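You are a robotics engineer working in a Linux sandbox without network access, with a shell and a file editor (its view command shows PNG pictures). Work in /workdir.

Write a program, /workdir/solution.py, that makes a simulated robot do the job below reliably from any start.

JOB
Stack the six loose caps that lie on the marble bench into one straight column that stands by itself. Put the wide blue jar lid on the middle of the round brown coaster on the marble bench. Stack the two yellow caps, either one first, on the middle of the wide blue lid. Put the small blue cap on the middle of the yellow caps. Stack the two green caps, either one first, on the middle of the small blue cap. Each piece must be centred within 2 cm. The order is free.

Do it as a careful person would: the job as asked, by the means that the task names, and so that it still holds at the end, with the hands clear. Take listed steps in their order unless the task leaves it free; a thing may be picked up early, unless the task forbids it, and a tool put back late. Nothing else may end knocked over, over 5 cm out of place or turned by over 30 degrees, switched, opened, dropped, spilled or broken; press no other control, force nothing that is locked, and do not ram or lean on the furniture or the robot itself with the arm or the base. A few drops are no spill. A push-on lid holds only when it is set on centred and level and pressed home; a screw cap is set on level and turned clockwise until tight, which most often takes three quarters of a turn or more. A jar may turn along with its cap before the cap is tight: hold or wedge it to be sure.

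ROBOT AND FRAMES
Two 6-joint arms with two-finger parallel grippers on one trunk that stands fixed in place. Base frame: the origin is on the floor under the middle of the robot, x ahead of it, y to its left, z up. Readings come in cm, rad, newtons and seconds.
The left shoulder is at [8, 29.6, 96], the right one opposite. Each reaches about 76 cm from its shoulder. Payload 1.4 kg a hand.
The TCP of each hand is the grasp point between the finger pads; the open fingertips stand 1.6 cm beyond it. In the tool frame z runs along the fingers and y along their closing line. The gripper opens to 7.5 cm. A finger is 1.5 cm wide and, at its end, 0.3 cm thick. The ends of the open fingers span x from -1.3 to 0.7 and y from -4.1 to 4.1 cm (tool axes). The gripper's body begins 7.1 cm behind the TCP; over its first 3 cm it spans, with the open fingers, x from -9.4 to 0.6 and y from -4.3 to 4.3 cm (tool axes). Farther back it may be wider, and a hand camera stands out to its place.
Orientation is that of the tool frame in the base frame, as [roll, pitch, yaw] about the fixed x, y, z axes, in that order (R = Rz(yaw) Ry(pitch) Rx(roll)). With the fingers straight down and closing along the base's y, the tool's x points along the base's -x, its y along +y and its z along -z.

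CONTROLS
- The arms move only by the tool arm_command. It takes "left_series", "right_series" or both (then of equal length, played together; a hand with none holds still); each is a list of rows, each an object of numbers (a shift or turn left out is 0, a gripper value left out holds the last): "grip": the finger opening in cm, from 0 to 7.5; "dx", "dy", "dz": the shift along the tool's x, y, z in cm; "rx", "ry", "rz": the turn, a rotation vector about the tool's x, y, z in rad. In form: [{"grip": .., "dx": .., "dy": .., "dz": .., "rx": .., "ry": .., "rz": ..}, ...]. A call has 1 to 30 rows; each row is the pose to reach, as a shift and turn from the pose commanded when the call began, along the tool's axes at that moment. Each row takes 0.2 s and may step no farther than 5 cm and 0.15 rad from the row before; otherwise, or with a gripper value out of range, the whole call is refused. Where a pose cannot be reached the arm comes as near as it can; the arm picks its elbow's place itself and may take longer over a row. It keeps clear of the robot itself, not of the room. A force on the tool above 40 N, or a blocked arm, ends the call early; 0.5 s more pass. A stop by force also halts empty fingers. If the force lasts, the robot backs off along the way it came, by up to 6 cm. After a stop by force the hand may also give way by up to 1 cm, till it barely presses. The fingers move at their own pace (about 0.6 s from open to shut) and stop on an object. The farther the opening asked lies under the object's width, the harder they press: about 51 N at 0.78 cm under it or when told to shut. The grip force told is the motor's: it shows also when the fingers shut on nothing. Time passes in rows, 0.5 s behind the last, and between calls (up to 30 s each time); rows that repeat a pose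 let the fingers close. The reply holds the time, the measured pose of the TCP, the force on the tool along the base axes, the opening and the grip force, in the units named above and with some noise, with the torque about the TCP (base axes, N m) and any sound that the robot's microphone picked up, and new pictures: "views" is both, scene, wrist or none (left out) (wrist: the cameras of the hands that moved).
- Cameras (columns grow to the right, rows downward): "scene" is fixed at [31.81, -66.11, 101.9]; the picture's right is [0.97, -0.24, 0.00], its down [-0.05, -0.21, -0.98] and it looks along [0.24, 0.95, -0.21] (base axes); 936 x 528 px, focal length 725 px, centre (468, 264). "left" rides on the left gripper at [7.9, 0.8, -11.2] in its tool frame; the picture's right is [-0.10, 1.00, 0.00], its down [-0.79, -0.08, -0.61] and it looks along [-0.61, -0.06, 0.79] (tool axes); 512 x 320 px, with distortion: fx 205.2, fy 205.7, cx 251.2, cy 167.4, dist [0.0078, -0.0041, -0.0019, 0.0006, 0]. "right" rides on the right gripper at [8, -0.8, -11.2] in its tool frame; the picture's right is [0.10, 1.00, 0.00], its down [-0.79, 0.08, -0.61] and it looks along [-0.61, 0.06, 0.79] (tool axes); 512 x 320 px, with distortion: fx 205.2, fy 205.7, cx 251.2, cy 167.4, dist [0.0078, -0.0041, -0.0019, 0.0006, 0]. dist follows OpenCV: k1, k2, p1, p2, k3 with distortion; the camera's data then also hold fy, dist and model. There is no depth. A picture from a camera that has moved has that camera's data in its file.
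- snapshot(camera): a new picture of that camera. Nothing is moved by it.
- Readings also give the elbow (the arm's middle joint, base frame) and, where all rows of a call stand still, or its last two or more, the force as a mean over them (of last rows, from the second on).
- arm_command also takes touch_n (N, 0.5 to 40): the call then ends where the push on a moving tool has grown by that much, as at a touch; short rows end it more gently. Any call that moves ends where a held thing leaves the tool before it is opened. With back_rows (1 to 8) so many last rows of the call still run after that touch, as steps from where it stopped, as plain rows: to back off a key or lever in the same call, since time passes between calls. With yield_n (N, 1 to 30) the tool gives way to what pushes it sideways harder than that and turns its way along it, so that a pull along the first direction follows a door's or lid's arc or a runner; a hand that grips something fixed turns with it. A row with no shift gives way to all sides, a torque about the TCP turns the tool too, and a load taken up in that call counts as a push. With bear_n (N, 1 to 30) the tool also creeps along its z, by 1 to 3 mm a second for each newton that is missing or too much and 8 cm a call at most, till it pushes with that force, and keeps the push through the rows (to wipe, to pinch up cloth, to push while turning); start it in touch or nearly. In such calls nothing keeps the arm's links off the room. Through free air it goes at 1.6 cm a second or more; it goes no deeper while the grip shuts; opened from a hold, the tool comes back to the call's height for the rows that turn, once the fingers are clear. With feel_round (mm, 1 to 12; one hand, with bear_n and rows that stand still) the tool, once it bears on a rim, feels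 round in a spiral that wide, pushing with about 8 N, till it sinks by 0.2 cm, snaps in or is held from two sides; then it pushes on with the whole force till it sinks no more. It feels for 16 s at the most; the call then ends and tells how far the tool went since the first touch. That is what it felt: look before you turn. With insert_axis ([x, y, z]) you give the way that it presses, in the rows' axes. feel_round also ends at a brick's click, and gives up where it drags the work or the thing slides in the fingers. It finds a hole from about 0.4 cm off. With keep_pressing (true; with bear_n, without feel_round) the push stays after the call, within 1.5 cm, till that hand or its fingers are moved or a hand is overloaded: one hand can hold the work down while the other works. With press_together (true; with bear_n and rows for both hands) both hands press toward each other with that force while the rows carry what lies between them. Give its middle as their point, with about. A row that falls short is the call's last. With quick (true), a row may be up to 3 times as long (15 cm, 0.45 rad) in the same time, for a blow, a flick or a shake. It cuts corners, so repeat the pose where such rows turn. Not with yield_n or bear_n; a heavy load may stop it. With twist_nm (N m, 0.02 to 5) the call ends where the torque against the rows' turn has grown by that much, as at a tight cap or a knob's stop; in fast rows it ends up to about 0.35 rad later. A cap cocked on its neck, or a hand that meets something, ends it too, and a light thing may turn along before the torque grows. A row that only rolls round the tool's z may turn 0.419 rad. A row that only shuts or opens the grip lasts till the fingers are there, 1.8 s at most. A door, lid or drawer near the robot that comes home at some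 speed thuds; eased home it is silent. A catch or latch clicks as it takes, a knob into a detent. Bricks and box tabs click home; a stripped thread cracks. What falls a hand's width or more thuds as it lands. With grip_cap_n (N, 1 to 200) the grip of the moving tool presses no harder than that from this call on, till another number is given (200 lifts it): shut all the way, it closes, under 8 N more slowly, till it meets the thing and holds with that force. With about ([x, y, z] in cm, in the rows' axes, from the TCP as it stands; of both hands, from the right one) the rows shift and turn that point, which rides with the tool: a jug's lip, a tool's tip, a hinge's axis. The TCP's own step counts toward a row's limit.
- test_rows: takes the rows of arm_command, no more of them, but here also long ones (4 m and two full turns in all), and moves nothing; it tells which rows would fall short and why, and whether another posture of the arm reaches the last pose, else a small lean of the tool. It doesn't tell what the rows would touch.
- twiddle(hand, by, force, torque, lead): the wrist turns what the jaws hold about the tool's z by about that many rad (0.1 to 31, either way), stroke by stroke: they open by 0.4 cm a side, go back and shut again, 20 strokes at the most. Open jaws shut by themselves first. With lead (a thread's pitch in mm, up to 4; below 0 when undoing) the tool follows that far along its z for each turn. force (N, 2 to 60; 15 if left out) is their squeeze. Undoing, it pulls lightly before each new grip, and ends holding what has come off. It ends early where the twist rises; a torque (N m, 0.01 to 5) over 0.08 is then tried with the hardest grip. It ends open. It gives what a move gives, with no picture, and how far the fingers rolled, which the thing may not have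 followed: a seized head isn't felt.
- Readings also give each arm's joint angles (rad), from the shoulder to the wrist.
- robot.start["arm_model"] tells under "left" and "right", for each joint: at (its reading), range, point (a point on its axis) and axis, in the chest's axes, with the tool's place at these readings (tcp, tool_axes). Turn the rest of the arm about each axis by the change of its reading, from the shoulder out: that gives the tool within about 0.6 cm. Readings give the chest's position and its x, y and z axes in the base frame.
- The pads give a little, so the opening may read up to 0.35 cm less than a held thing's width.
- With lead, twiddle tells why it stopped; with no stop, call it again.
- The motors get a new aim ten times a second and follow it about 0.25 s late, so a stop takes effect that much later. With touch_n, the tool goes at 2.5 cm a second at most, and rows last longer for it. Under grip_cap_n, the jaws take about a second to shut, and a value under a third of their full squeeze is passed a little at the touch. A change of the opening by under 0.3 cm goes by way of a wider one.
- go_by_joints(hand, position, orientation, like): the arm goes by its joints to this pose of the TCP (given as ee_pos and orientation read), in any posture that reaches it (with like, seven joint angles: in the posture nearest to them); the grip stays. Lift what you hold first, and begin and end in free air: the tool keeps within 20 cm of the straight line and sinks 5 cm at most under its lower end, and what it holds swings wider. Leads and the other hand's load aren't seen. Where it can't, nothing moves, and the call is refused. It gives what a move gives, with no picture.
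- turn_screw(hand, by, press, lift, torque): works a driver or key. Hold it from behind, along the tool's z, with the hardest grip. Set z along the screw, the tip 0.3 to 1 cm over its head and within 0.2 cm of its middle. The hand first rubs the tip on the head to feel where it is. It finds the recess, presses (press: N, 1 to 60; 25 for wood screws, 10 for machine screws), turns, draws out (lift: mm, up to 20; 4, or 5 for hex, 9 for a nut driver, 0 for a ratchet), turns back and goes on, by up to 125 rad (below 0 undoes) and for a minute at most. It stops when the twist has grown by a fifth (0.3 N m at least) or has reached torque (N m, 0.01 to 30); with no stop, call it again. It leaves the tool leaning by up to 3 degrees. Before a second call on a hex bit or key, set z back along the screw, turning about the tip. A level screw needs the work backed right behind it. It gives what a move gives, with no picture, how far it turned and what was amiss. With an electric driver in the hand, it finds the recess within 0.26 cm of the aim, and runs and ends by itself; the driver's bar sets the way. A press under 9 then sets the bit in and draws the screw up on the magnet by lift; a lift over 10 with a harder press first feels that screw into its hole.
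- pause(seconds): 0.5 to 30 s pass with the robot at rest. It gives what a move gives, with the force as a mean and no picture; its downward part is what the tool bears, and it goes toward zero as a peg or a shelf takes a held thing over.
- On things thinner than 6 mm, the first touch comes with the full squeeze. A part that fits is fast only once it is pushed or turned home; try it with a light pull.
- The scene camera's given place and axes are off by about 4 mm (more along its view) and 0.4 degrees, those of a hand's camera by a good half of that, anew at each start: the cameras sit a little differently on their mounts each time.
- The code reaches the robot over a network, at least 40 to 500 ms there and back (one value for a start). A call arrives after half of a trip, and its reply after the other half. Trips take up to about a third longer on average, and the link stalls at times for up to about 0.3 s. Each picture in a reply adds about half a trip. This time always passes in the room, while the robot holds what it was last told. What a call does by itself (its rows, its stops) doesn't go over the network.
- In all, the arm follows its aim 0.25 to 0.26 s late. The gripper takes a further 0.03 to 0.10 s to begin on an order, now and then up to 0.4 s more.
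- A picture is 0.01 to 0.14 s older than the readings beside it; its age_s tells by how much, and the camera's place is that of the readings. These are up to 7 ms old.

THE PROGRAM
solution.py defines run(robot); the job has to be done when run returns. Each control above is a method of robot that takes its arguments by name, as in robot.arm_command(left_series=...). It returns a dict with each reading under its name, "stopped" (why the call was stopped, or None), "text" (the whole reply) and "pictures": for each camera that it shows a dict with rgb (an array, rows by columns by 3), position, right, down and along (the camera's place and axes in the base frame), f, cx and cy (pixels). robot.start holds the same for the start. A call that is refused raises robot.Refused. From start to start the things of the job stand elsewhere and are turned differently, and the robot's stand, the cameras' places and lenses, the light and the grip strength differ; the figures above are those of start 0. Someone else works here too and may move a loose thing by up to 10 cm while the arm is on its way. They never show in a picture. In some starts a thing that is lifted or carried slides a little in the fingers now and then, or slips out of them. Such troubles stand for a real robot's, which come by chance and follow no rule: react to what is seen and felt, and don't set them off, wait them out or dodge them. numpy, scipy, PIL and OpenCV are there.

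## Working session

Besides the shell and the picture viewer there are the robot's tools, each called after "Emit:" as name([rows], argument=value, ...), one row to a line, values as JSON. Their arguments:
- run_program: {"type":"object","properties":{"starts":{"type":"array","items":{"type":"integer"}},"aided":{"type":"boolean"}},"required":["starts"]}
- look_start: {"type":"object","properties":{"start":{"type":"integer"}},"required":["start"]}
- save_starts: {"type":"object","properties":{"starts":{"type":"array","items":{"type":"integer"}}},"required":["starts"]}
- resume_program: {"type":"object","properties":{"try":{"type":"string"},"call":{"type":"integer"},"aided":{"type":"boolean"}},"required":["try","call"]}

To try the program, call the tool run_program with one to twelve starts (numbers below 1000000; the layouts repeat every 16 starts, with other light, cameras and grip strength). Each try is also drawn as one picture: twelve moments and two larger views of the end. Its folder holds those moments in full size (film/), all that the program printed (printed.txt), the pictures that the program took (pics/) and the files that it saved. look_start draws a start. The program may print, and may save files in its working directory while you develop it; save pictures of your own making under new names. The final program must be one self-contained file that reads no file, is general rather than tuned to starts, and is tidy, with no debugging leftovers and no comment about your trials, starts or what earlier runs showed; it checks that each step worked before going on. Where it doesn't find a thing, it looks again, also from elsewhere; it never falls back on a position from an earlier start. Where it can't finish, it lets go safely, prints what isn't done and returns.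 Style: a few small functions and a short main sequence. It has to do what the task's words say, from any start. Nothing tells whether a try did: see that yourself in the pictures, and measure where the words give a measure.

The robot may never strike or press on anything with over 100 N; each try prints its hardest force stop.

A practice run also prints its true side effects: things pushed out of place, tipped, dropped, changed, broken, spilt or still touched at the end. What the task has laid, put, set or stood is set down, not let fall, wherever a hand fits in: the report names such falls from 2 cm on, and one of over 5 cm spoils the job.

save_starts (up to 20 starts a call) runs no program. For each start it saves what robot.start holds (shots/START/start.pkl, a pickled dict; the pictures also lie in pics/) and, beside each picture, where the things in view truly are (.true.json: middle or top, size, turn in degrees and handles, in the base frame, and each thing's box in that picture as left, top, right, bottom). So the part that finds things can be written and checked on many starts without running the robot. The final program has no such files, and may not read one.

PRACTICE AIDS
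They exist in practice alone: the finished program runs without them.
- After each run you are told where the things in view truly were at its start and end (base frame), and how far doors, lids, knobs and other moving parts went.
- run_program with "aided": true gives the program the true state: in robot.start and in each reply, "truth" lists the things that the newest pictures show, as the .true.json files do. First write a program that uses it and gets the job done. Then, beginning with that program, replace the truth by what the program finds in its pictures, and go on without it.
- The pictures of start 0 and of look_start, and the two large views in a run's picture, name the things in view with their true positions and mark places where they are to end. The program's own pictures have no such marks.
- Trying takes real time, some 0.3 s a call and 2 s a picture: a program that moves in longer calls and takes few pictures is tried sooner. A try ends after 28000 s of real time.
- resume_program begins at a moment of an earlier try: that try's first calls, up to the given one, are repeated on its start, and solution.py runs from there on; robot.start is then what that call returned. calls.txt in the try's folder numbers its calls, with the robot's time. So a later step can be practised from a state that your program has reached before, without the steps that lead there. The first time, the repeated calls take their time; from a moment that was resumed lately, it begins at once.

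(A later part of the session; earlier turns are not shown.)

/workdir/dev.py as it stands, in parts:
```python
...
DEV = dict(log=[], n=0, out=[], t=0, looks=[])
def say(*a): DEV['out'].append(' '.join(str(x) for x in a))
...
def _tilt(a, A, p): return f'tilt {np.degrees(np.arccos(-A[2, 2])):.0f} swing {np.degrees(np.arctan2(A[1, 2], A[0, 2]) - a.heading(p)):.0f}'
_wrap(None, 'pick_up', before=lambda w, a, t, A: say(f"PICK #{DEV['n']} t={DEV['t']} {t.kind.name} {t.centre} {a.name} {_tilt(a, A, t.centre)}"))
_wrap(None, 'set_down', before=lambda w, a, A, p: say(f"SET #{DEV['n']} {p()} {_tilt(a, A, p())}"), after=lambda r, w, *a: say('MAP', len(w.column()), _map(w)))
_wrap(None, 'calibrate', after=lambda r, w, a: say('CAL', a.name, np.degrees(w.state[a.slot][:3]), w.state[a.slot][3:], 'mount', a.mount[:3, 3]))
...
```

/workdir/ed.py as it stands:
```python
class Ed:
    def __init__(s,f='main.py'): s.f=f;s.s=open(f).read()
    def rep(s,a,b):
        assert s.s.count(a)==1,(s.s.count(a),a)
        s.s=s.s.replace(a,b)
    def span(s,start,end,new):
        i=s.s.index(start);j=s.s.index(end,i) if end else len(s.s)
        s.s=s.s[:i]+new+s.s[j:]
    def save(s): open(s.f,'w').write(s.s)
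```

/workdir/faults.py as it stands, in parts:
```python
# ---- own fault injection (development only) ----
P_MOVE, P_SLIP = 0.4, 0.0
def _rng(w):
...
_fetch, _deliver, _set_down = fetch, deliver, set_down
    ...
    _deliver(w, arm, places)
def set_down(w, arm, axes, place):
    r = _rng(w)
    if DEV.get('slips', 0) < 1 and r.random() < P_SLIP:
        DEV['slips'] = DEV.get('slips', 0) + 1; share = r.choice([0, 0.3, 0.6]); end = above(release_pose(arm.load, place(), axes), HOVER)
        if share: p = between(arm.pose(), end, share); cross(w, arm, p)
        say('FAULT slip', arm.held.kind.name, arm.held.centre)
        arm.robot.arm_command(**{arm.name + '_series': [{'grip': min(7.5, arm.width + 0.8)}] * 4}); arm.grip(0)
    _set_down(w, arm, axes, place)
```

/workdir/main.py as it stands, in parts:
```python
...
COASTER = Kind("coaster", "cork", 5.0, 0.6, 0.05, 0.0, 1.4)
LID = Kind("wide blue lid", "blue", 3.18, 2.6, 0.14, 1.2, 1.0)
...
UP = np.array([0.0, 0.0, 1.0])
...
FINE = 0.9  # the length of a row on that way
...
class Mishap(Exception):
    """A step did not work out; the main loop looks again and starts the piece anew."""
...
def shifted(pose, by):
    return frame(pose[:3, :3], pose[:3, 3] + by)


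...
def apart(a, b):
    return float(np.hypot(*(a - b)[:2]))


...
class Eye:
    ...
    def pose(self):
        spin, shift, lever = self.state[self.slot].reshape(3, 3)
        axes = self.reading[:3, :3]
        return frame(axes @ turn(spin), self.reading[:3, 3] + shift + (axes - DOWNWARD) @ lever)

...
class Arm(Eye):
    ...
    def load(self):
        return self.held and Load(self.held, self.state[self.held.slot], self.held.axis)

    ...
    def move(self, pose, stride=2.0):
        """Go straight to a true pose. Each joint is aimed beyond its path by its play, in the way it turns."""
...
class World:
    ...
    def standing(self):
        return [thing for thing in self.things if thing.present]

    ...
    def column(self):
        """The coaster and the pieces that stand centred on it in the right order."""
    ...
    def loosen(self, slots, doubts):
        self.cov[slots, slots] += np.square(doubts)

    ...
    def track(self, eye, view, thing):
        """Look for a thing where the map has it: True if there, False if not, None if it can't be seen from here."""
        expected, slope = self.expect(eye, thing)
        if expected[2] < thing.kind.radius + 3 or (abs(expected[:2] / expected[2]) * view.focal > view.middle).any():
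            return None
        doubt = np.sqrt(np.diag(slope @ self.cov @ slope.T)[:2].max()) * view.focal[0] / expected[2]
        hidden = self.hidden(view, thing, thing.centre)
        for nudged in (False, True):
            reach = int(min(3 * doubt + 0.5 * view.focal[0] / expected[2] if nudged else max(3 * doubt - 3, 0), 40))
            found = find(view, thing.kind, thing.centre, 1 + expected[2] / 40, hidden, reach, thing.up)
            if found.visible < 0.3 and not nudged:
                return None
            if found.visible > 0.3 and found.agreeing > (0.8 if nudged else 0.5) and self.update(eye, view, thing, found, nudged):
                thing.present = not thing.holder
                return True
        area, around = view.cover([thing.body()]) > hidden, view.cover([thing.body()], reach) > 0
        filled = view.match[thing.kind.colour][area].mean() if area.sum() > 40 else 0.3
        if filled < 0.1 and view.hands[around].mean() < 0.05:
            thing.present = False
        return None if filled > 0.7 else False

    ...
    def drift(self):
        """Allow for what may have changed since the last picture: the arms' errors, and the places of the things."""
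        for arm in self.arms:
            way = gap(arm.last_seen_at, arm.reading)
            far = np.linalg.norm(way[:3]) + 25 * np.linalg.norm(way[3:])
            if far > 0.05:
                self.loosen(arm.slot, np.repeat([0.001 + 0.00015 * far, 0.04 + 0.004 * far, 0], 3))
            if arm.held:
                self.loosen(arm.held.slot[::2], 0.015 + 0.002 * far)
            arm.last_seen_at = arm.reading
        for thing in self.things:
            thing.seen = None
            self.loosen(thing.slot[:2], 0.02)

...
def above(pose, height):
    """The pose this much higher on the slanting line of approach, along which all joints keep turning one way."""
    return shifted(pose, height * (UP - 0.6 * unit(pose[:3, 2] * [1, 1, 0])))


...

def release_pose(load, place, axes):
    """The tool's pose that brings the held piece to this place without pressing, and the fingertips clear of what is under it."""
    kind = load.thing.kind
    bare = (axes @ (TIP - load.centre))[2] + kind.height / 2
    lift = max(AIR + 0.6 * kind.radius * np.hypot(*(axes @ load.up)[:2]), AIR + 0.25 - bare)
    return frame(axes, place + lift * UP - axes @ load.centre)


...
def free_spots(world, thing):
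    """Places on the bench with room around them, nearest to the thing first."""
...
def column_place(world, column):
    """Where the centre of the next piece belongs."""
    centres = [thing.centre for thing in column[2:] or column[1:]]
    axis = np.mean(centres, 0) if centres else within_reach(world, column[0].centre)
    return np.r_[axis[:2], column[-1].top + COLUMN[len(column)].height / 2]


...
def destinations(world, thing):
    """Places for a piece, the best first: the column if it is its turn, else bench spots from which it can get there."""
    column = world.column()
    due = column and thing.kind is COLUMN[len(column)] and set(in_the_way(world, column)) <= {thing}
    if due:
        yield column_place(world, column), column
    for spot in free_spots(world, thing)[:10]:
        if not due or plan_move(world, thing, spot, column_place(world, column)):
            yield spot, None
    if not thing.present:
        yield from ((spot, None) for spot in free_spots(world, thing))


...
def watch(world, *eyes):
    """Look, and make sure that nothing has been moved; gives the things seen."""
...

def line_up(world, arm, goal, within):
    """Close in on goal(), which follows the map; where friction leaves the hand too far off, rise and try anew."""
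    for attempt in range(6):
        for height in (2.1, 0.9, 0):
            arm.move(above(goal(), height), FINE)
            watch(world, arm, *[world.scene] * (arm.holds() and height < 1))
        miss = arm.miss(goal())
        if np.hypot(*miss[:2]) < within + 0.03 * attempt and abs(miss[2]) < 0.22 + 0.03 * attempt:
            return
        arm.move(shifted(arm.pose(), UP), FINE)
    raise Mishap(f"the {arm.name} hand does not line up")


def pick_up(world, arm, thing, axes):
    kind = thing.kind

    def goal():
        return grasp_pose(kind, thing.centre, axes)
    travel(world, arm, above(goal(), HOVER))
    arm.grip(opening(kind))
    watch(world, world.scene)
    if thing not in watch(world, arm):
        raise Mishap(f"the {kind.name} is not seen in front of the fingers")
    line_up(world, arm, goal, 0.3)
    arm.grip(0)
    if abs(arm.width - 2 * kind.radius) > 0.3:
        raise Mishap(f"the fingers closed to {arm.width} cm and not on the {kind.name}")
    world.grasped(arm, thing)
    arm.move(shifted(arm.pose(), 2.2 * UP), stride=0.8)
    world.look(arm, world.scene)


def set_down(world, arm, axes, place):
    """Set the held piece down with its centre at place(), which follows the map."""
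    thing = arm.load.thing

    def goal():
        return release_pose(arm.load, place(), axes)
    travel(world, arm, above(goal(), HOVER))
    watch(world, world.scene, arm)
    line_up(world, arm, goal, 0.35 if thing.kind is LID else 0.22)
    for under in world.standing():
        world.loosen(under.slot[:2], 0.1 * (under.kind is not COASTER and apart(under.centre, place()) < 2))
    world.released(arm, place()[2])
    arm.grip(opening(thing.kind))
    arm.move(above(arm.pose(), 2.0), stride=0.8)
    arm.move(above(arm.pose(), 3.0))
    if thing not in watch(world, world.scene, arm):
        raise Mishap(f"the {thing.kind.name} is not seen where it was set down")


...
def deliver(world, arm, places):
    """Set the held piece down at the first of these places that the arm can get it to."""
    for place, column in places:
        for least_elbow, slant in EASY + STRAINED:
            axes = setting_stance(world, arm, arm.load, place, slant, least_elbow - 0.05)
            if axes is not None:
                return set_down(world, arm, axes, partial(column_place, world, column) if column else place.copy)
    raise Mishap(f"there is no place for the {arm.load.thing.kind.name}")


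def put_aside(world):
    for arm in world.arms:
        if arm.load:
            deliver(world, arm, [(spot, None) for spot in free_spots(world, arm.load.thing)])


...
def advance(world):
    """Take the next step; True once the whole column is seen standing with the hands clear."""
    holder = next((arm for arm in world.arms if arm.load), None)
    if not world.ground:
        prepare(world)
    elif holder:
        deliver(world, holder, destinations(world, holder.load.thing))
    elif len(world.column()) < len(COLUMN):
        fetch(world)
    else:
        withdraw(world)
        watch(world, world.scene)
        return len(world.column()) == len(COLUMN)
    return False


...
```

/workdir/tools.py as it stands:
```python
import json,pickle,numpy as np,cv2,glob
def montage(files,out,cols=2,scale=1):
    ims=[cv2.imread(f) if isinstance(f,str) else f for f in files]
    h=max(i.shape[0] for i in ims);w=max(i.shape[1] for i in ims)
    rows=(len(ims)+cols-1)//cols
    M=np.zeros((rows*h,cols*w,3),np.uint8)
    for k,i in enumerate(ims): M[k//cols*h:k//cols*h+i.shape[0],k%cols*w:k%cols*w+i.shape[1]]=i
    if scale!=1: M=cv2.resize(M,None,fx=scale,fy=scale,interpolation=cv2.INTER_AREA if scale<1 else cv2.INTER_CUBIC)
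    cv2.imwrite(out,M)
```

Emit:
run_program(starts=[34,36,37,40,41,42], aided=true)

```text
start 34: the program ran to its end; ended at 221 s after 221 calls; force stops 0; side effects: none; picture: runs/015_start34/film.png
truly, at the start (base frame, cm): lid middle [48.0, 20.0, 73.3], turned -90.0 degrees; coaster middle [65.7, 4.3, 72.3], turned 162.0 degrees; lid middle [60.0, 20.0, 72.6], turned -90.0 degrees; lid middle [45.0, 9.0, 72.6], turned -90.0 degrees; lid middle [60.0, -10.0, 72.6], turned -90.0 degrees; lid middle [45.0, -2.0, 72.5], turned -90.0 degrees; lid middle [50.0, -10.0, 72.5], turned -90.0 degrees
truly, at the end (base frame, cm): lid middle [65.9, 4.2, 73.9], turned -100.0 degrees; coaster middle [65.7, 4.3, 72.3], turned 162.0 degrees; lid middle [66.1, 4.0, 75.8], turned -103.0 degrees; lid middle [66.1, 4.0, 77.1], turned -85.0 degrees; lid middle [65.9, 4.0, 78.4], turned -68.0 degrees; lid middle [66.1, 4.2, 80.7], turned -74.0 degrees; lid middle [66.0, 4.0, 79.6], turned -71.0 degrees
truly, parts that move: top chest drawer slides from 0 (shut) to 343 (open) mm: 0 at the start, 0 to 0 on the way, 0 at the end; middle chest drawer slides from 0 (shut) to 343 (open) mm: 0 at the start, 0 to 0 on the way, 0 at the end; left low cupboard door turns from 0 (shut) to 108 (open) degrees: 0 at the start, 0 to 0 on the way, 0 at the end
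the yellow cap is not where it was; looking again
the green cap is not where it was; looking again
The six caps stand in one column on the coaster.

start 36: the program ran to its end; ended at 373 s after 276 calls; force stops 0; side effects: none; picture: runs/015_start36/film.png
truly, at the start (base frame, cm): lid middle [48.0, 15.0, 73.3], turned -90.0 degrees; coaster middle [68.1, 3.7, 72.3], turned -90.0 degrees; lid middle [60.0, 15.0, 72.6], turned -90.0 degrees; lid middle [45.0, 4.0, 72.6], turned -90.0 degrees; lid middle [60.0, -15.0, 72.6], turned -90.0 degrees; lid middle [45.0, -7.0, 72.5], turned -90.0 degrees; lid middle [50.0, -15.0, 72.5], turned -90.0 degrees
truly, at the end (base frame, cm): lid middle [68.3, 3.8, 73.9], turned -93.0 degrees; coaster middle [68.1, 3.7, 72.3], turned -90.0 degrees; lid middle [68.4, 3.8, 75.8], turned -98.0 degrees; lid middle [68.5, 3.9, 77.1], turned -78.0 degrees; lid middle [68.3, 3.9, 78.4], turned -68.0 degrees; lid middle [68.4, 3.9, 79.6], turned -69.0 degrees; lid middle [68.4, 3.9, 80.7], turned -68.0 degrees
truly, parts that move: top chest drawer slides from 0 (shut) to 343 (open) mm: 0 at the start, 0 to 0 on the way, 0 at the end; middle chest drawer slides from 0 (shut) to 343 (open) mm: 0 at the start, 0 to 0 on the way, 0 at the end; left low cupboard door turns from 0 (shut) to 108 (open) degrees: 0 at the start, 0 to 0 on the way, 0 at the end
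the coaster is not where it was; looking again
the yellow cap is not where it was; looking again
the yellow cap is not where it was; looking again
the yellow cap is not where it was; looking again
The six caps stand in one column on the coaster.

start 37: the program ran to its end; ended at 246 s after 247 calls; force stops 0; side effects: none; picture: runs/015_start37/film.png
truly, at the start (base frame, cm): lid middle [48.0, 15.0, 73.3], turned -90.0 degrees; coaster middle [65.6, -1.1, 72.3], turned -116.0 degrees; lid middle [60.0, 15.0, 72.6], turned -90.0 degrees; lid middle [45.0, 4.0, 72.6], turned -90.0 degrees; lid middle [60.0, -15.0, 72.6], turned -90.0 degrees; lid middle [45.0, -7.0, 72.5], turned -90.0 degrees; lid middle [50.0, -15.0, 72.5], turned -90.0 degrees
truly, at the end (base frame, cm): lid middle [65.6, -1.0, 73.9], turned -111.0 degrees; coaster middle [65.6, -1.1, 72.3], turned -116.0 degrees; lid middle [65.4, -1.1, 75.8], turned -103.0 degrees; lid middle [65.4, -1.1, 77.1], turned -106.0 degrees; lid middle [65.4, -1.1, 78.4], turned -79.0 degrees; lid middle [65.3, -1.2, 80.7], turned -94.0 degrees; lid middle [65.6, -1.0, 79.6], turned -83.0 degrees
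truly, parts that move: top chest drawer slides from 0 (shut) to 343 (open) mm: 0 at the start, 0 to 0 on the way, 0 at the end
the wide blue lid is not where it was; looking again
the wide blue lid is not where it was; looking again
the wide blue lid is not where it was; looking again
the coaster is not where it was; looking again
The six caps stand in one column on the coaster.

start 40: the program ran to its end; ended at 240 s after 264 calls; force stops 0; side effects: none; picture: runs/015_start40/film.png
truly, at the start (base frame, cm): lid middle [43.0, 15.0, 73.3], turned -90.0 degrees; coaster middle [52.8, -3.3, 72.3], turned 15.0 degrees; lid middle [55.0, 15.0, 72.6], turned -90.0 degrees; lid middle [40.0, 4.0, 72.6], turned -90.0 degrees; lid middle [55.0, -15.0, 72.6], turned -90.0 degrees; lid middle [40.0, -7.0, 72.5], turned -90.0 degrees; lid middle [45.0, -15.0, 72.5], turned -90.0 degrees
truly, at the end (base frame, cm): lid middle [52.9, -3.3, 73.9], turned -103.0 degrees; coaster middle [52.8, -3.3, 72.3], turned 15.0 degrees; lid middle [53.0, -3.4, 77.1], turned -108.0 degrees; lid middle [52.9, -3.4, 75.8], turned -105.0 degrees; lid middle [53.0, -3.4, 78.4], turned -77.0 degrees; lid middle [52.9, -3.3, 79.6], turned -96.0 degrees; lid middle [52.8, -3.4, 80.7], turned -81.0 degrees
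truly, parts that move: top chest drawer slides from 0 (shut) to 343 (open) mm: 0 at the start, 0 to 0 on the way, 0 at the end
the wide blue lid is not where it was; looking again
The six caps stand in one column on the coaster.

start 41: the program ran to its end; ended at 204 s after 233 calls; force stops 0; side effects: none; picture: runs/015_start41/film.png
truly, at the start (base frame, cm): lid middle [43.0, 15.0, 73.3], turned -90.0 degrees; coaster middle [60.5, -0.1, 72.3], turned 168.0 degrees; lid middle [55.0, 15.0, 72.6], turned -90.0 degrees; lid middle [40.0, 4.0, 72.6], turned -90.0 degrees; lid middle [55.0, -15.0, 72.6], turned -90.0 degrees; lid middle [40.0, -7.0, 72.5], turned -90.0 degrees; lid middle [45.0, -15.0, 72.5], turned -90.0 degrees
truly, at the end (base frame, cm): lid middle [60.7, -0.1, 73.9], turned -112.0 degrees; coaster middle [60.5, -0.1, 72.3], turned 168.0 degrees; lid middle [60.6, -0.1, 75.8], turned -102.0 degrees; lid middle [60.7, -0.3, 77.1], turned -81.0 degrees; lid middle [60.7, -0.4, 78.4], turned -78.0 degrees; lid middle [60.6, -0.4, 80.7], turned -95.0 degrees; lid middle [60.7, -0.1, 79.6], turned -82.0 degrees
truly, parts that move: top chest drawer slides from 0 (shut) to 343 (open) mm: 0 at the start, 0 to 0 on the way, 0 at the end; middle chest drawer slides from 0 (shut) to 343 (open) mm: 0 at the start, 0 to 0 on the way, 0 at the end; left low cupboard door turns from 0 (shut) to 108 (open) degrees: 0 at the start, 0 to 0 on the way, 0 at the end
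the yellow cap is not where it was; looking again
the yellow cap is not where it was; looking again
the yellow cap is not where it was; looking again
the yellow cap is not where it was; looking again
The six caps stand in one column on the coaster.

start 42: the program ran to its end; ended at 299 s after 234 calls; force stops 0; side effects: none; picture: runs/015_start42/film.png
truly, at the start (base frame, cm): lid middle [48.0, 10.0, 73.3], turned -90.0 degrees; coaster middle [60.9, -5.4, 72.3], turned 80.0 degrees; lid middle [60.0, 10.0, 72.6], turned -90.0 degrees; lid middle [45.0, -1.0, 72.6], turned -90.0 degrees; lid middle [60.0, -20.0, 72.6], turned -90.0 degrees; lid middle [45.0, -12.0, 72.5], turned -90.0 degrees; lid middle [50.0, -20.0, 72.5], turned -90.0 degrees
truly, at the end (base frame, cm): lid middle [61.0, -5.3, 73.9], turned -109.0 degrees; coaster middle [60.9, -5.4, 72.3], turned 80.0 degrees; lid middle [61.0, -5.4, 75.8], turned -103.0 degrees; lid middle [61.1, -5.5, 77.1], turned -102.0 degrees; lid middle [61.1, -5.5, 78.4], turned -75.0 degrees; lid middle [60.9, -5.5, 79.6], turned -90.0 degrees; lid middle [61.2, -5.4, 80.7], turned -79.0 degrees
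truly, parts that move: top chest drawer slides from 0 (shut) to 343 (open) mm: 0 at the start, 0 to 0 on the way, 0 at the end
the small blue cap is not where it was; looking again
the green cap is not where it was; looking again
the green cap is not where it was; looking again
The six caps stand in one column on the coaster.
```

```bash
cd /workdir && for r in runs/015*; do echo "== $r"; grep -A4 -E "^FAULT" $r/trace.txt | grep -v -E "grip#|^--|^PICK|^SET|RECOVER" | cut -c1-130; done | head -110
```

```text
== runs/015_start34
FAULT stale yellow cap [1.51 1.31 0.  ]
  look#79 scene CLYYBG.    found Y[45.41  9.19 72.65]
MISHAP 79 the yellow cap is not where it was
FAULT stale green cap [ 8.65 -5.01  0.  ]
  look#151 scene CLY.BGG    found G[50.56 -9.96 72.55]
MISHAP 151 the green cap is not where it was
== runs/015_start36
FAULT stale coaster [ 0.69 -9.98  0.  ]
  look#32 scene C^YYBGG  load [0.54 0.01 1.42] pitch 52 est-true [ 0.2  -0.39  0.09] tilt 0 found C[68.27  3.41 72.3 ]
  look#33 left .^YYBGG [46.3  13.9  78.34] load [0.53 0.01 1.4 ] pitch 52 est-true [ 0.21 -0.38  0.05] tilt 0 
MISHAP 33 the coaster is not where it was
FAULT stale yellow cap [-0.02 10.    0.  ]
  look#87 scene CLYYBGG    found Y[44.95  3.91 72.65]
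MISHAP 87 the yellow cap is not where it was
FAULT stale yellow cap [-4.09  9.13  0.  ]
  look#95 scene CLYYBGG    found Y[44.93  3.9  72.65]
MISHAP 95 the yellow cap is not where it was
FAULT stale yellow cap [ 1.18 -3.82  0.  ]
  look#103 scene CLYYBGG    found Y[44.95  3.9  72.65]
MISHAP 103 the yellow cap is not where it was
== runs/015_start37
FAULT stale wide blue lid [-2.92  6.36  0.  ]
  look#17 scene CLYYBGG    found L[47.79 15.12 73.3 ]
MISHAP 17 the wide blue lid is not where it was
FAULT stale wide blue lid [-1.7  -1.05  0.  ]
  look#25 scene CLYYBGG    found L[47.8 15.1 73.3]
MISHAP 25 the wide blue lid is not where it was
FAULT stale wide blue lid [-8.22  5.7   0.  ]
  look#33 scene CLYYBGG    found L[47.71 15.1  73.3 ]
MISHAP 33 the wide blue lid is not where it was
FAULT stale coaster [1.27 1.55 0.  ]
  look#54 scene .^YYBGG  load [0.55 0.   1.33] pitch 46 est-true [-0.31  0.28 -0.03] tilt 6 
  look#55 right .^Y.... [64.01 -0.75 79.42] load [0.57 0.   1.31] pitch 46 est-true [-0.29  0.16 -0.13] tilt 6 
    mv#56 miss [ 0. -0. -1.] q3 1.11
== runs/015_start40
FAULT stale wide blue lid [ 0.92 -1.78  0.  ]
  look#17 scene CLYYBGG    found L[43.   15.01 73.3 ]
MISHAP 17 the wide blue lid is not where it was
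== runs/015_start41
FAULT stale yellow cap [3.76 1.35 0.  ]
  look#49 scene CLYYBGG    found Y[54.63 15.   72.65]
MISHAP 49 the yellow cap is not where it was
FAULT stale yellow cap [6.76 1.83 0.  ]
  look#87 scene CLYYBGG    found Y[39.9   4.01 72.65]
MISHAP 87 the yellow cap is not where it was
FAULT stale yellow cap [ 1.91 -0.59  0.  ]
  look#95 scene CLYYBGG    found Y[39.87  4.01 72.65]
MISHAP 95 the yellow cap is not where it was
FAULT stale yellow cap [0.4  9.99 0.  ]
  look#103 scene CLYYBGG    found Y[39.91  4.02 72.65]
MISHAP 103 the yellow cap is not where it was
== runs/015_start42
FAULT stale small blue cap [-3.92  9.2   0.  ]
  look#111 scene CLYYBG.    found B[ 60.04 -19.95  72.65]
MISHAP 111 the small blue cap is not where it was
FAULT stale green cap [0.51 6.98 0.  ]
  look#158 scene CLY.BGG    found G[ 45.05 -12.01  72.55]
MISHAP 158 the green cap is not where it was
FAULT stale green cap [3.43 9.39 0.  ]
  look#196 scene CLY.BG!    
MISHAP 196 the green cap is not where it was
```

```bash
cd /workdir && grep -A34 -E "^FAULT stale coaster" runs/015_start37/trace.txt | cut -c1-150;  grep -A16 -E "^FAULT stale green cap .3" runs/015_start42/trace.txt | cut -c1-150; python dbg.py 015_start37 54 55 57 | cut -c1-130 | grep -E "look|coaster|->"
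```

```text
FAULT stale coaster [1.27 1.55 0.  ]
SET #52 [66.6   0.61 73.89] tilt 52 swing -0
  look#54 scene .^YYBGG  load [0.55 0.   1.33] pitch 46 est-true [-0.31  0.28 -0.03] tilt 6 
  look#55 right .^Y.... [64.01 -0.75 79.42] load [0.57 0.   1.31] pitch 46 est-true [-0.29  0.16 -0.13] tilt 6 
    mv#56 miss [ 0. -0. -1.] q3 1.11
  look#57 right .^Y.... [64.91 -0.15 77.7 ] load [0.57 0.01 1.29] pitch 46 est-true [-0.3   0.36 -0.15] tilt 6 
    mv#58 miss [-0. -1. -0.] q3 1.04
  look#59 right .^Y.... [65.61  0.01 76.49] load [0.57 0.01 1.3 ] pitch 46 est-true [-0.29  0.22 -0.16] tilt 6 
  look#60 scene C^Y.BGG  load [0.57 0.01 1.28] pitch 46 est-true [-0.35  0.21 -0.03] tilt 6 found C[65.35 -0.91 72.3 ]
MISHAP 60 the coaster is not where it was
RECOVER 60
  look#63 right C^Y.... [64.1  -0.76 78.57] load [0.57 0.01 1.29] pitch 46 est-true [-0.32  0.14  0.02] tilt 6 
  look#64 scene C^Y.BGG  load [0.55 0.02 1.3 ] pitch 46 est-true [-0.29  0.17  0.02] tilt 6 
MAP 1 C[65.3  -0.93 72.3 ] Y[59.7  15.16 72.66] Y[44.72  4.11 72.65] B[ 59.78 -14.89  72.65] G[44.75 -6.93 72.55] G[ 49.77 -14.93  72.56]
SET #64 [65.3  -0.93 73.9 ] tilt 46 swing 0
  look#66 scene C^Y.BGG  load [0.55 0.01 1.32] pitch 46 est-true [-0.27  0.17  0.02] tilt 0 
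  look#67 right C^Y.... [62.88 -2.13 78.74] load [0.54 0.01 1.33] pitch 46 est-true [-0.31  0.33  0.03] tilt 0 
    mv#68 miss [-3.  0. -4.] q3 1.09
  look#69 right C^Y.... [63.96 -1.63 77.96] load [0.55 0.01 1.33] pitch 46 est-true [-0.32  0.23 -0.05] tilt 1 
    mv#70 miss [-4. -0. -2.] q3 1.03
  look#71 right C^Y.... [64.63 -1.13 76.51] load [0.55 0.01 1.33] pitch 46 est-true [-0.25  0.34 -0.  ] tilt 2 
  look#72 scene C^Y.BGG  load [ 0.58 -0.    1.31] pitch 46 est-true [-0.29  0.26 -0.01] tilt 2 
    mv#73 miss [ 0. -0.  0.] q3 0.98
  look#74 right C^Y.... [64.83 -1.09 75.41] load [0.56 0.01 1.32] pitch 46 est-true [-0.37  0.27 -0.01] tilt 1 
  look#75 scene C^Y.BGG  load [0.57 0.   1.32] pitch 46 est-true [-0.38  0.24 -0.02] tilt 1 
    grip#76 7.5 -> 7.5
  look#79 scene CLY.BGG    
  look#80 right CLY.... [61.82 -2.63 79.89]   
MAP 2 C[65.31 -0.93 72.29] L[65.31 -0.81 73.89] Y[59.63 15.19 72.66] Y[44.68  4.1  72.65] B[ 59.76 -14.88  72.65] G[44.72 -6.93 72.55] G[ 49.76 -14.94
PICK #80 t=80.8 yellow cap [59.63 15.19 72.66] left tilt 52 swing -0
    grip#84 5.4 -> 5.42
  look#85 scene CLYYBGG    
  look#86 left CLY.B.. [56.92 15.94 77.6 ]   
    mv#87 miss [0. 1. 1.] q3 1.82
  look#88 left CLY.B.. [57.56 15.69 75.76]   
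FAULT stale green cap [3.43 9.39 0.  ]
PICK #193 t=247.6 green cap [ 53.4  -10.58  72.54] right tilt 34 swing 0
    grip#195 5.0 -> 5.05
  look#196 scene CLY.BG!    
MISHAP 196 the green cap is not where it was
RECOVER 196
    grip#197 5.4 -> 5.45
  look#200 right CLY.BGG [ 48.84 -12.45  79.65]   found G[ 49.9  -19.98  72.55]
  look#201 scene CLY.BGG    
MAP 6 C[60.93 -5.43 72.3 ] L[61.08 -5.31 73.87] Y[61.07 -5.46 75.87] Y[61.08 -5.52 77.15] B[61.15 -5.53 78.45] G[60.99 -5.53 79.64] G[ 49.95 -19.99  7
PICK #201 t=257.1 green cap [ 49.95 -19.99  72.55] right tilt 34 swing 0
    grip#203 5.0 -> 5.05
  look#204 scene CLY.BGG    
  look#205 right CL....G [ 47.08 -20.61  77.36]   
    mv#206 miss [-0. -0.  2.] q3 2.09
  look#207 right CL....G [ 48.29 -20.43  75.86]   
    mv#208 miss [0. 1. 1.] q3 2.06
look 54 scene
    coaster guess [66.6   0.61 72.29] fit-guess [-3.25  0.38 -1.77] vis 0.78 agr 0.68 reach 0 depth 1.051
    coaster guess [66.6   0.61 72.29] fit-guess [-1.88 -0.98 -0.59] vis 0.78 agr 0.64 reach 6 depth 1.018
  -> .^XXXXX
look 55 right
    coaster guess [66.62  0.63 72.29] fit-guess [-1.17 -1.45 -0.18] vis 0.80 agr 0.78 reach 5 depth 0.894
    coaster guess [66.62  0.63 72.29] fit-guess [-1.19 -1.47 -0.16] vis 0.80 agr 0.80 reach 14 depth 0.892
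  -> .^X....
look 57 right
    coaster guess [66.62  0.62 72.29] fit-guess [-1.22 -1.14 -0.15] vis 0.97 agr 0.60 reach 3 depth 0.894
    coaster guess [66.62  0.62 72.29] fit-guess [-1.23 -1.13 -0.16] vis 0.95 agr 0.72 reach 13 depth 0.894
  -> .^X....
```

View /workdir/v/a.png

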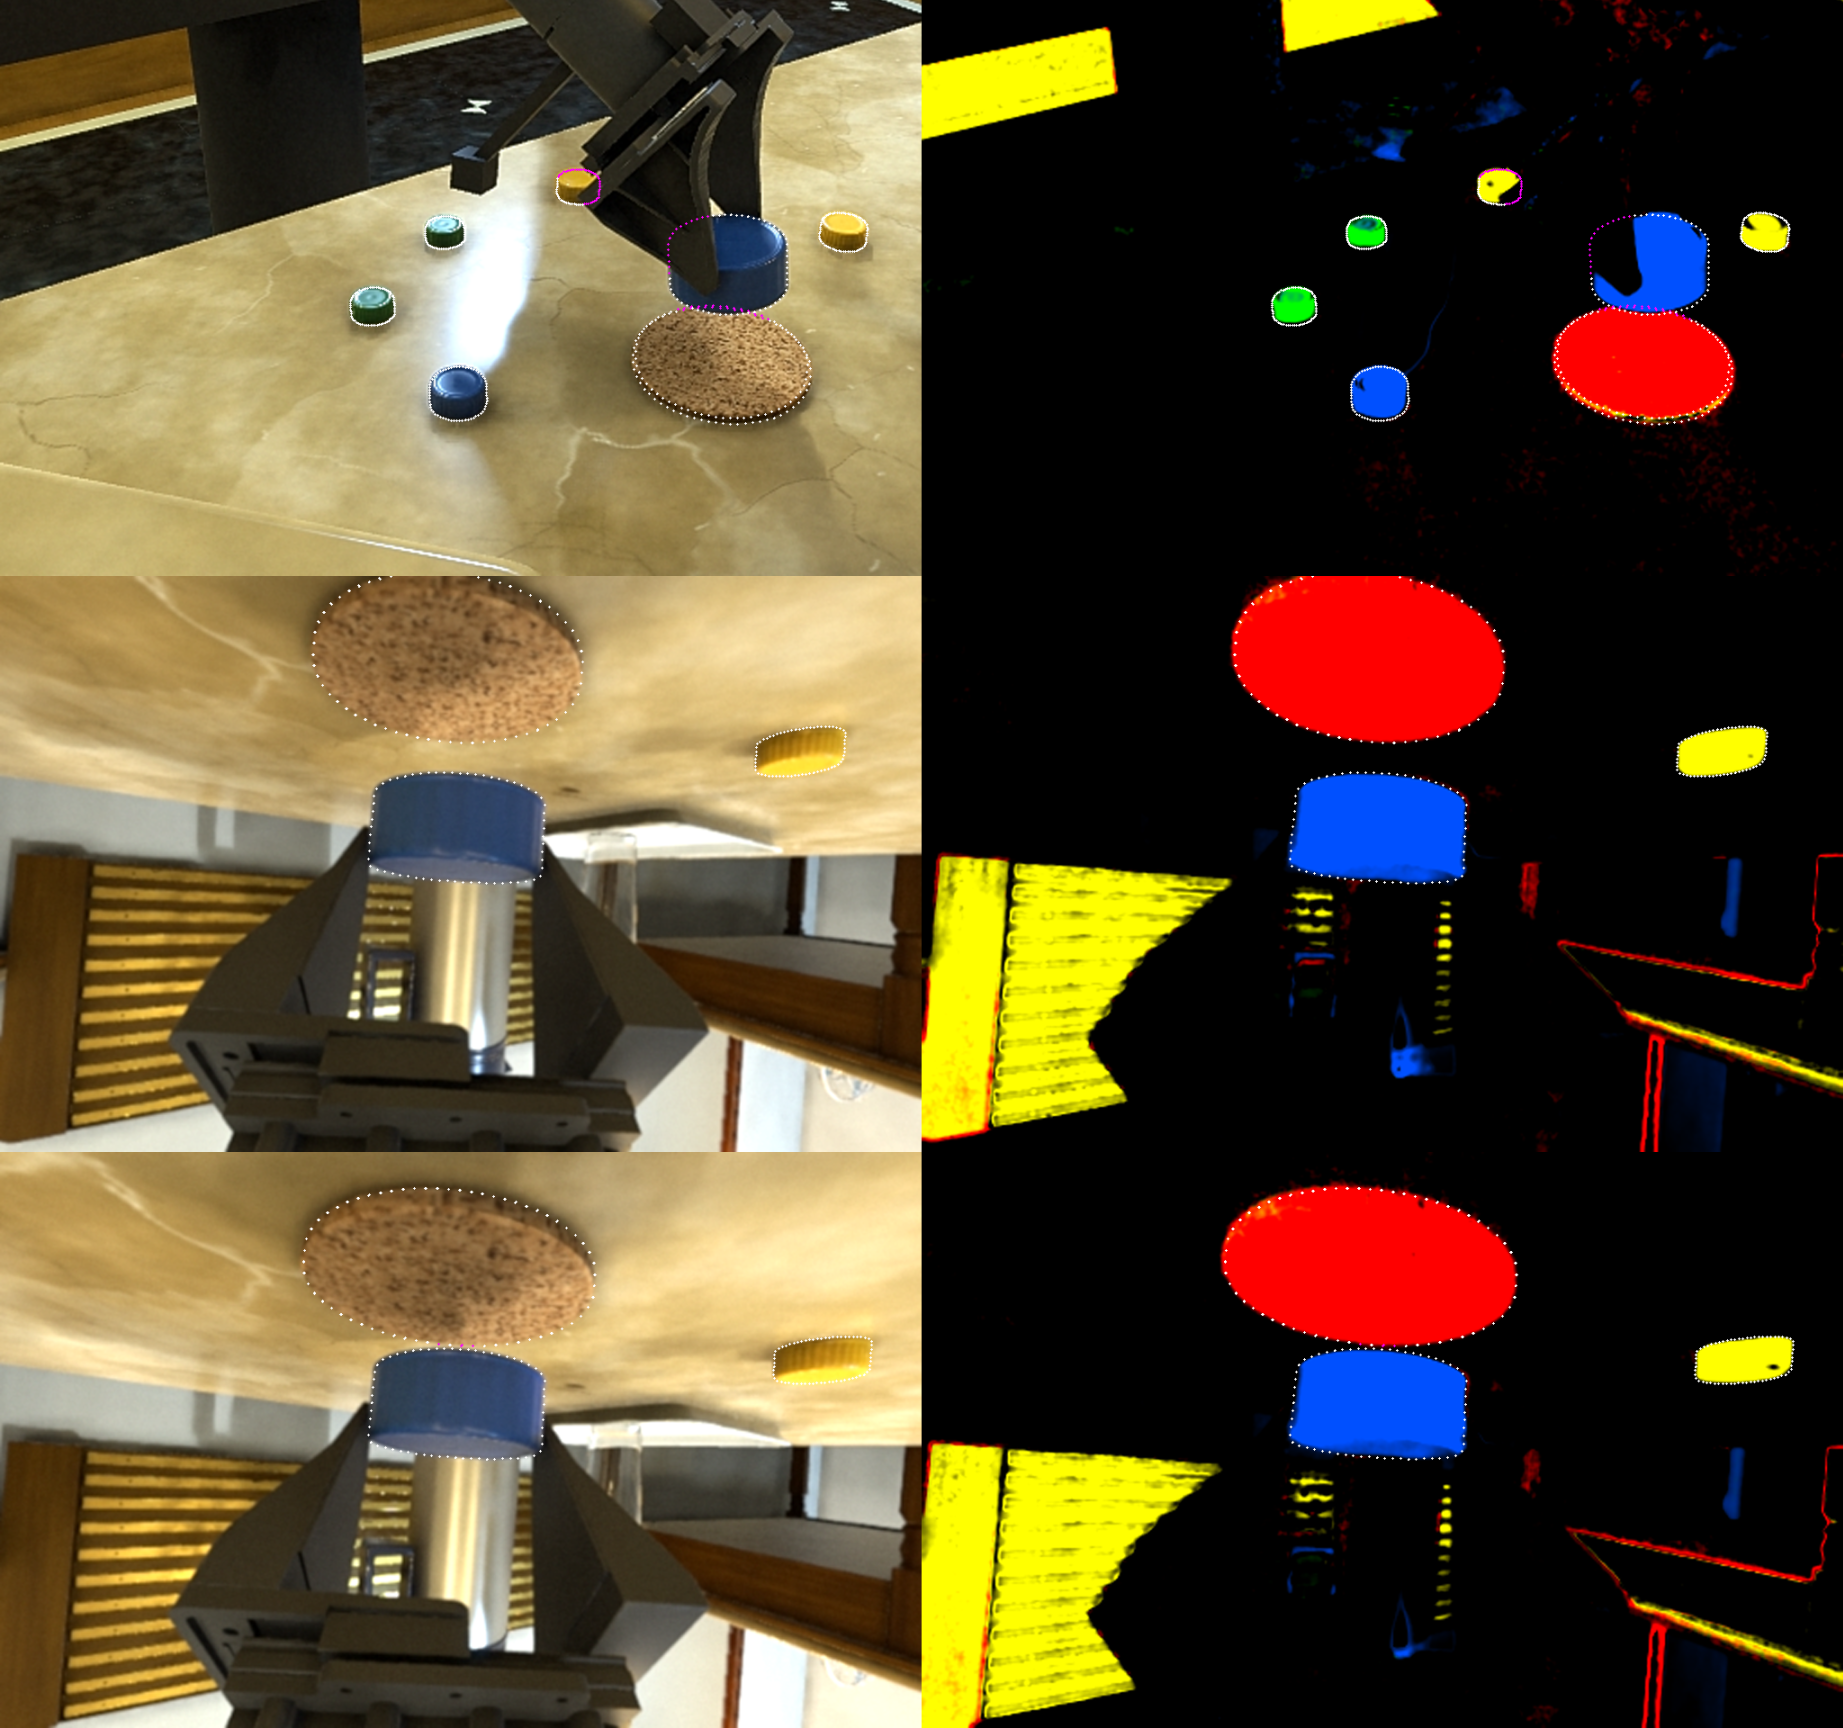

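```bash
cd /workdir && python - <<'EOF'
from ed import Ed
e=Ed()
e.rep('''        return None if filled > 0.7 else False''','''        return None if filled > 0.7 and found.visible * found.agreeing < 0.45 else False''')
e.span('def line_up','def pick_up','''def line_up(world, arm, goal, within, *eyes):
    """Close in on goal(), which follows the map; where friction leaves the hand too far off, rise and try anew."""
    for attempt in range(6):
        seen = set()
        for height in (2.1, 0.9, 0):
            arm.move(above(goal(), height), FINE)
            seen |= watch(world, arm, *eyes)
        miss = arm.miss(goal())
        if np.hypot(*miss[:2]) < within + 0.03 * attempt and abs(miss[2]) < 0.22 + 0.03 * attempt:
            return seen
        arm.move(shifted(arm.pose(), UP), FINE)
    raise Mishap(f"the {arm.name} hand does not line up")


''')
e.rep('''    watch(world, world.scene, arm)
    line_up(world, arm, goal, 0.35 if thing.kind is LID else 0.22)
    for under in world.standing():
        world.loosen(under.slot[:2], 0.1 * (under.kind is not COASTER and apart(under.centre, place()) < 2))
''','''    seen = watch(world, world.scene, arm) | line_up(world, arm, goal, 0.35 if thing.kind is LID else 0.22, world.scene)
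    if column and column[-1] not in seen:
        raise Mishap(f"the {column[-1].kind.name} is not seen under the {thing.kind.name}")
    for piece in column[1:]:
        world.loosen(piece.slot[:2], 0.1)
''')
e.rep('''def set_down(world, arm, axes, place):
    """Set the held piece down with its centre at place(), which follows the map."""
    thing = arm.load.thing

''','''def set_down(world, arm, axes, spot, column):
    """Set the held piece down on the column, wherever the map has that by then, or else at the spot."""
    thing = arm.held

    def place():
        return column_place(world, column) if column else spot

''')
e.rep('''set_down(world, arm, axes, partial(column_place, world, column) if column else place.copy)''','''set_down(world, arm, axes, place, column)''')
e.rep('''            yield spot, None
''','''            yield spot, []
''')
e.rep('''((spot, None) for spot in free_spots(world, thing))''','''((spot, []) for spot in free_spots(world, thing))''')
e.rep('''        if arm.load:
            deliver(world, arm, [(spot, None) for spot in free_spots(world, arm.load.thing)])''','''        if arm.held:
            deliver(world, arm, [(spot, []) for spot in free_spots(world, arm.held)])''')
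e.rep('''{arm.load.thing.kind.name}''','''{arm.held.kind.name}''')
e.rep('''if arm.load), None)''','''if arm.held), None)''')
e.rep('''destinations(world, holder.load.thing)''','''destinations(world, holder.held)''')
e.save()
e=Ed('dev.py')
e.rep('''before=lambda w, a, A, p: say(f"SET #{DEV['n']} {p()} {_tilt(a, A, p())}")''','''before=lambda w, a, A, p, c: say(f"SET #{DEV['n']} {p} {_tilt(a, A, p)}")''')
e.save()
e=Ed('faults.py')
e.rep('def set_down(w, arm, axes, place):','def set_down(w, arm, axes, place, column):')
e.rep('place(), axes','place, axes')
e.rep('_set_down(w, arm, axes, place)','_set_down(w, arm, axes, place, column)')
e.rep('0.4, 0.0','0.0, 0.4')
e.save()
EOF
cat main.py dev.py faults.py > solution.py && python -c "import solution" && python t15.py runs/014_start{48,55,47} | cut -c1-200
```

```text
load mean [ 0.1  0.1 -0.4] rms [0.6 0.7 0.7] max [1.7 1.7 1.9] 
  column mean [0.1 0.1 0.3] rms [0.6 0.5 0.6] max [1.6 1.4 1.1] | lid-coaster mean [ 0.2 -0.2 -0.4] rms [0.5 0.7 0.4] max [1.6 2.3 0.6] 
  {'wrist': [108, 0, 0], 'scene': [83, 2, 1]} 3 ["55:43s:XXXX.XX['wide blue lid[69.48 -4.99 73.88]']", '47:26l:.XXX-XX', '47:82s:XXvXXX.']
```

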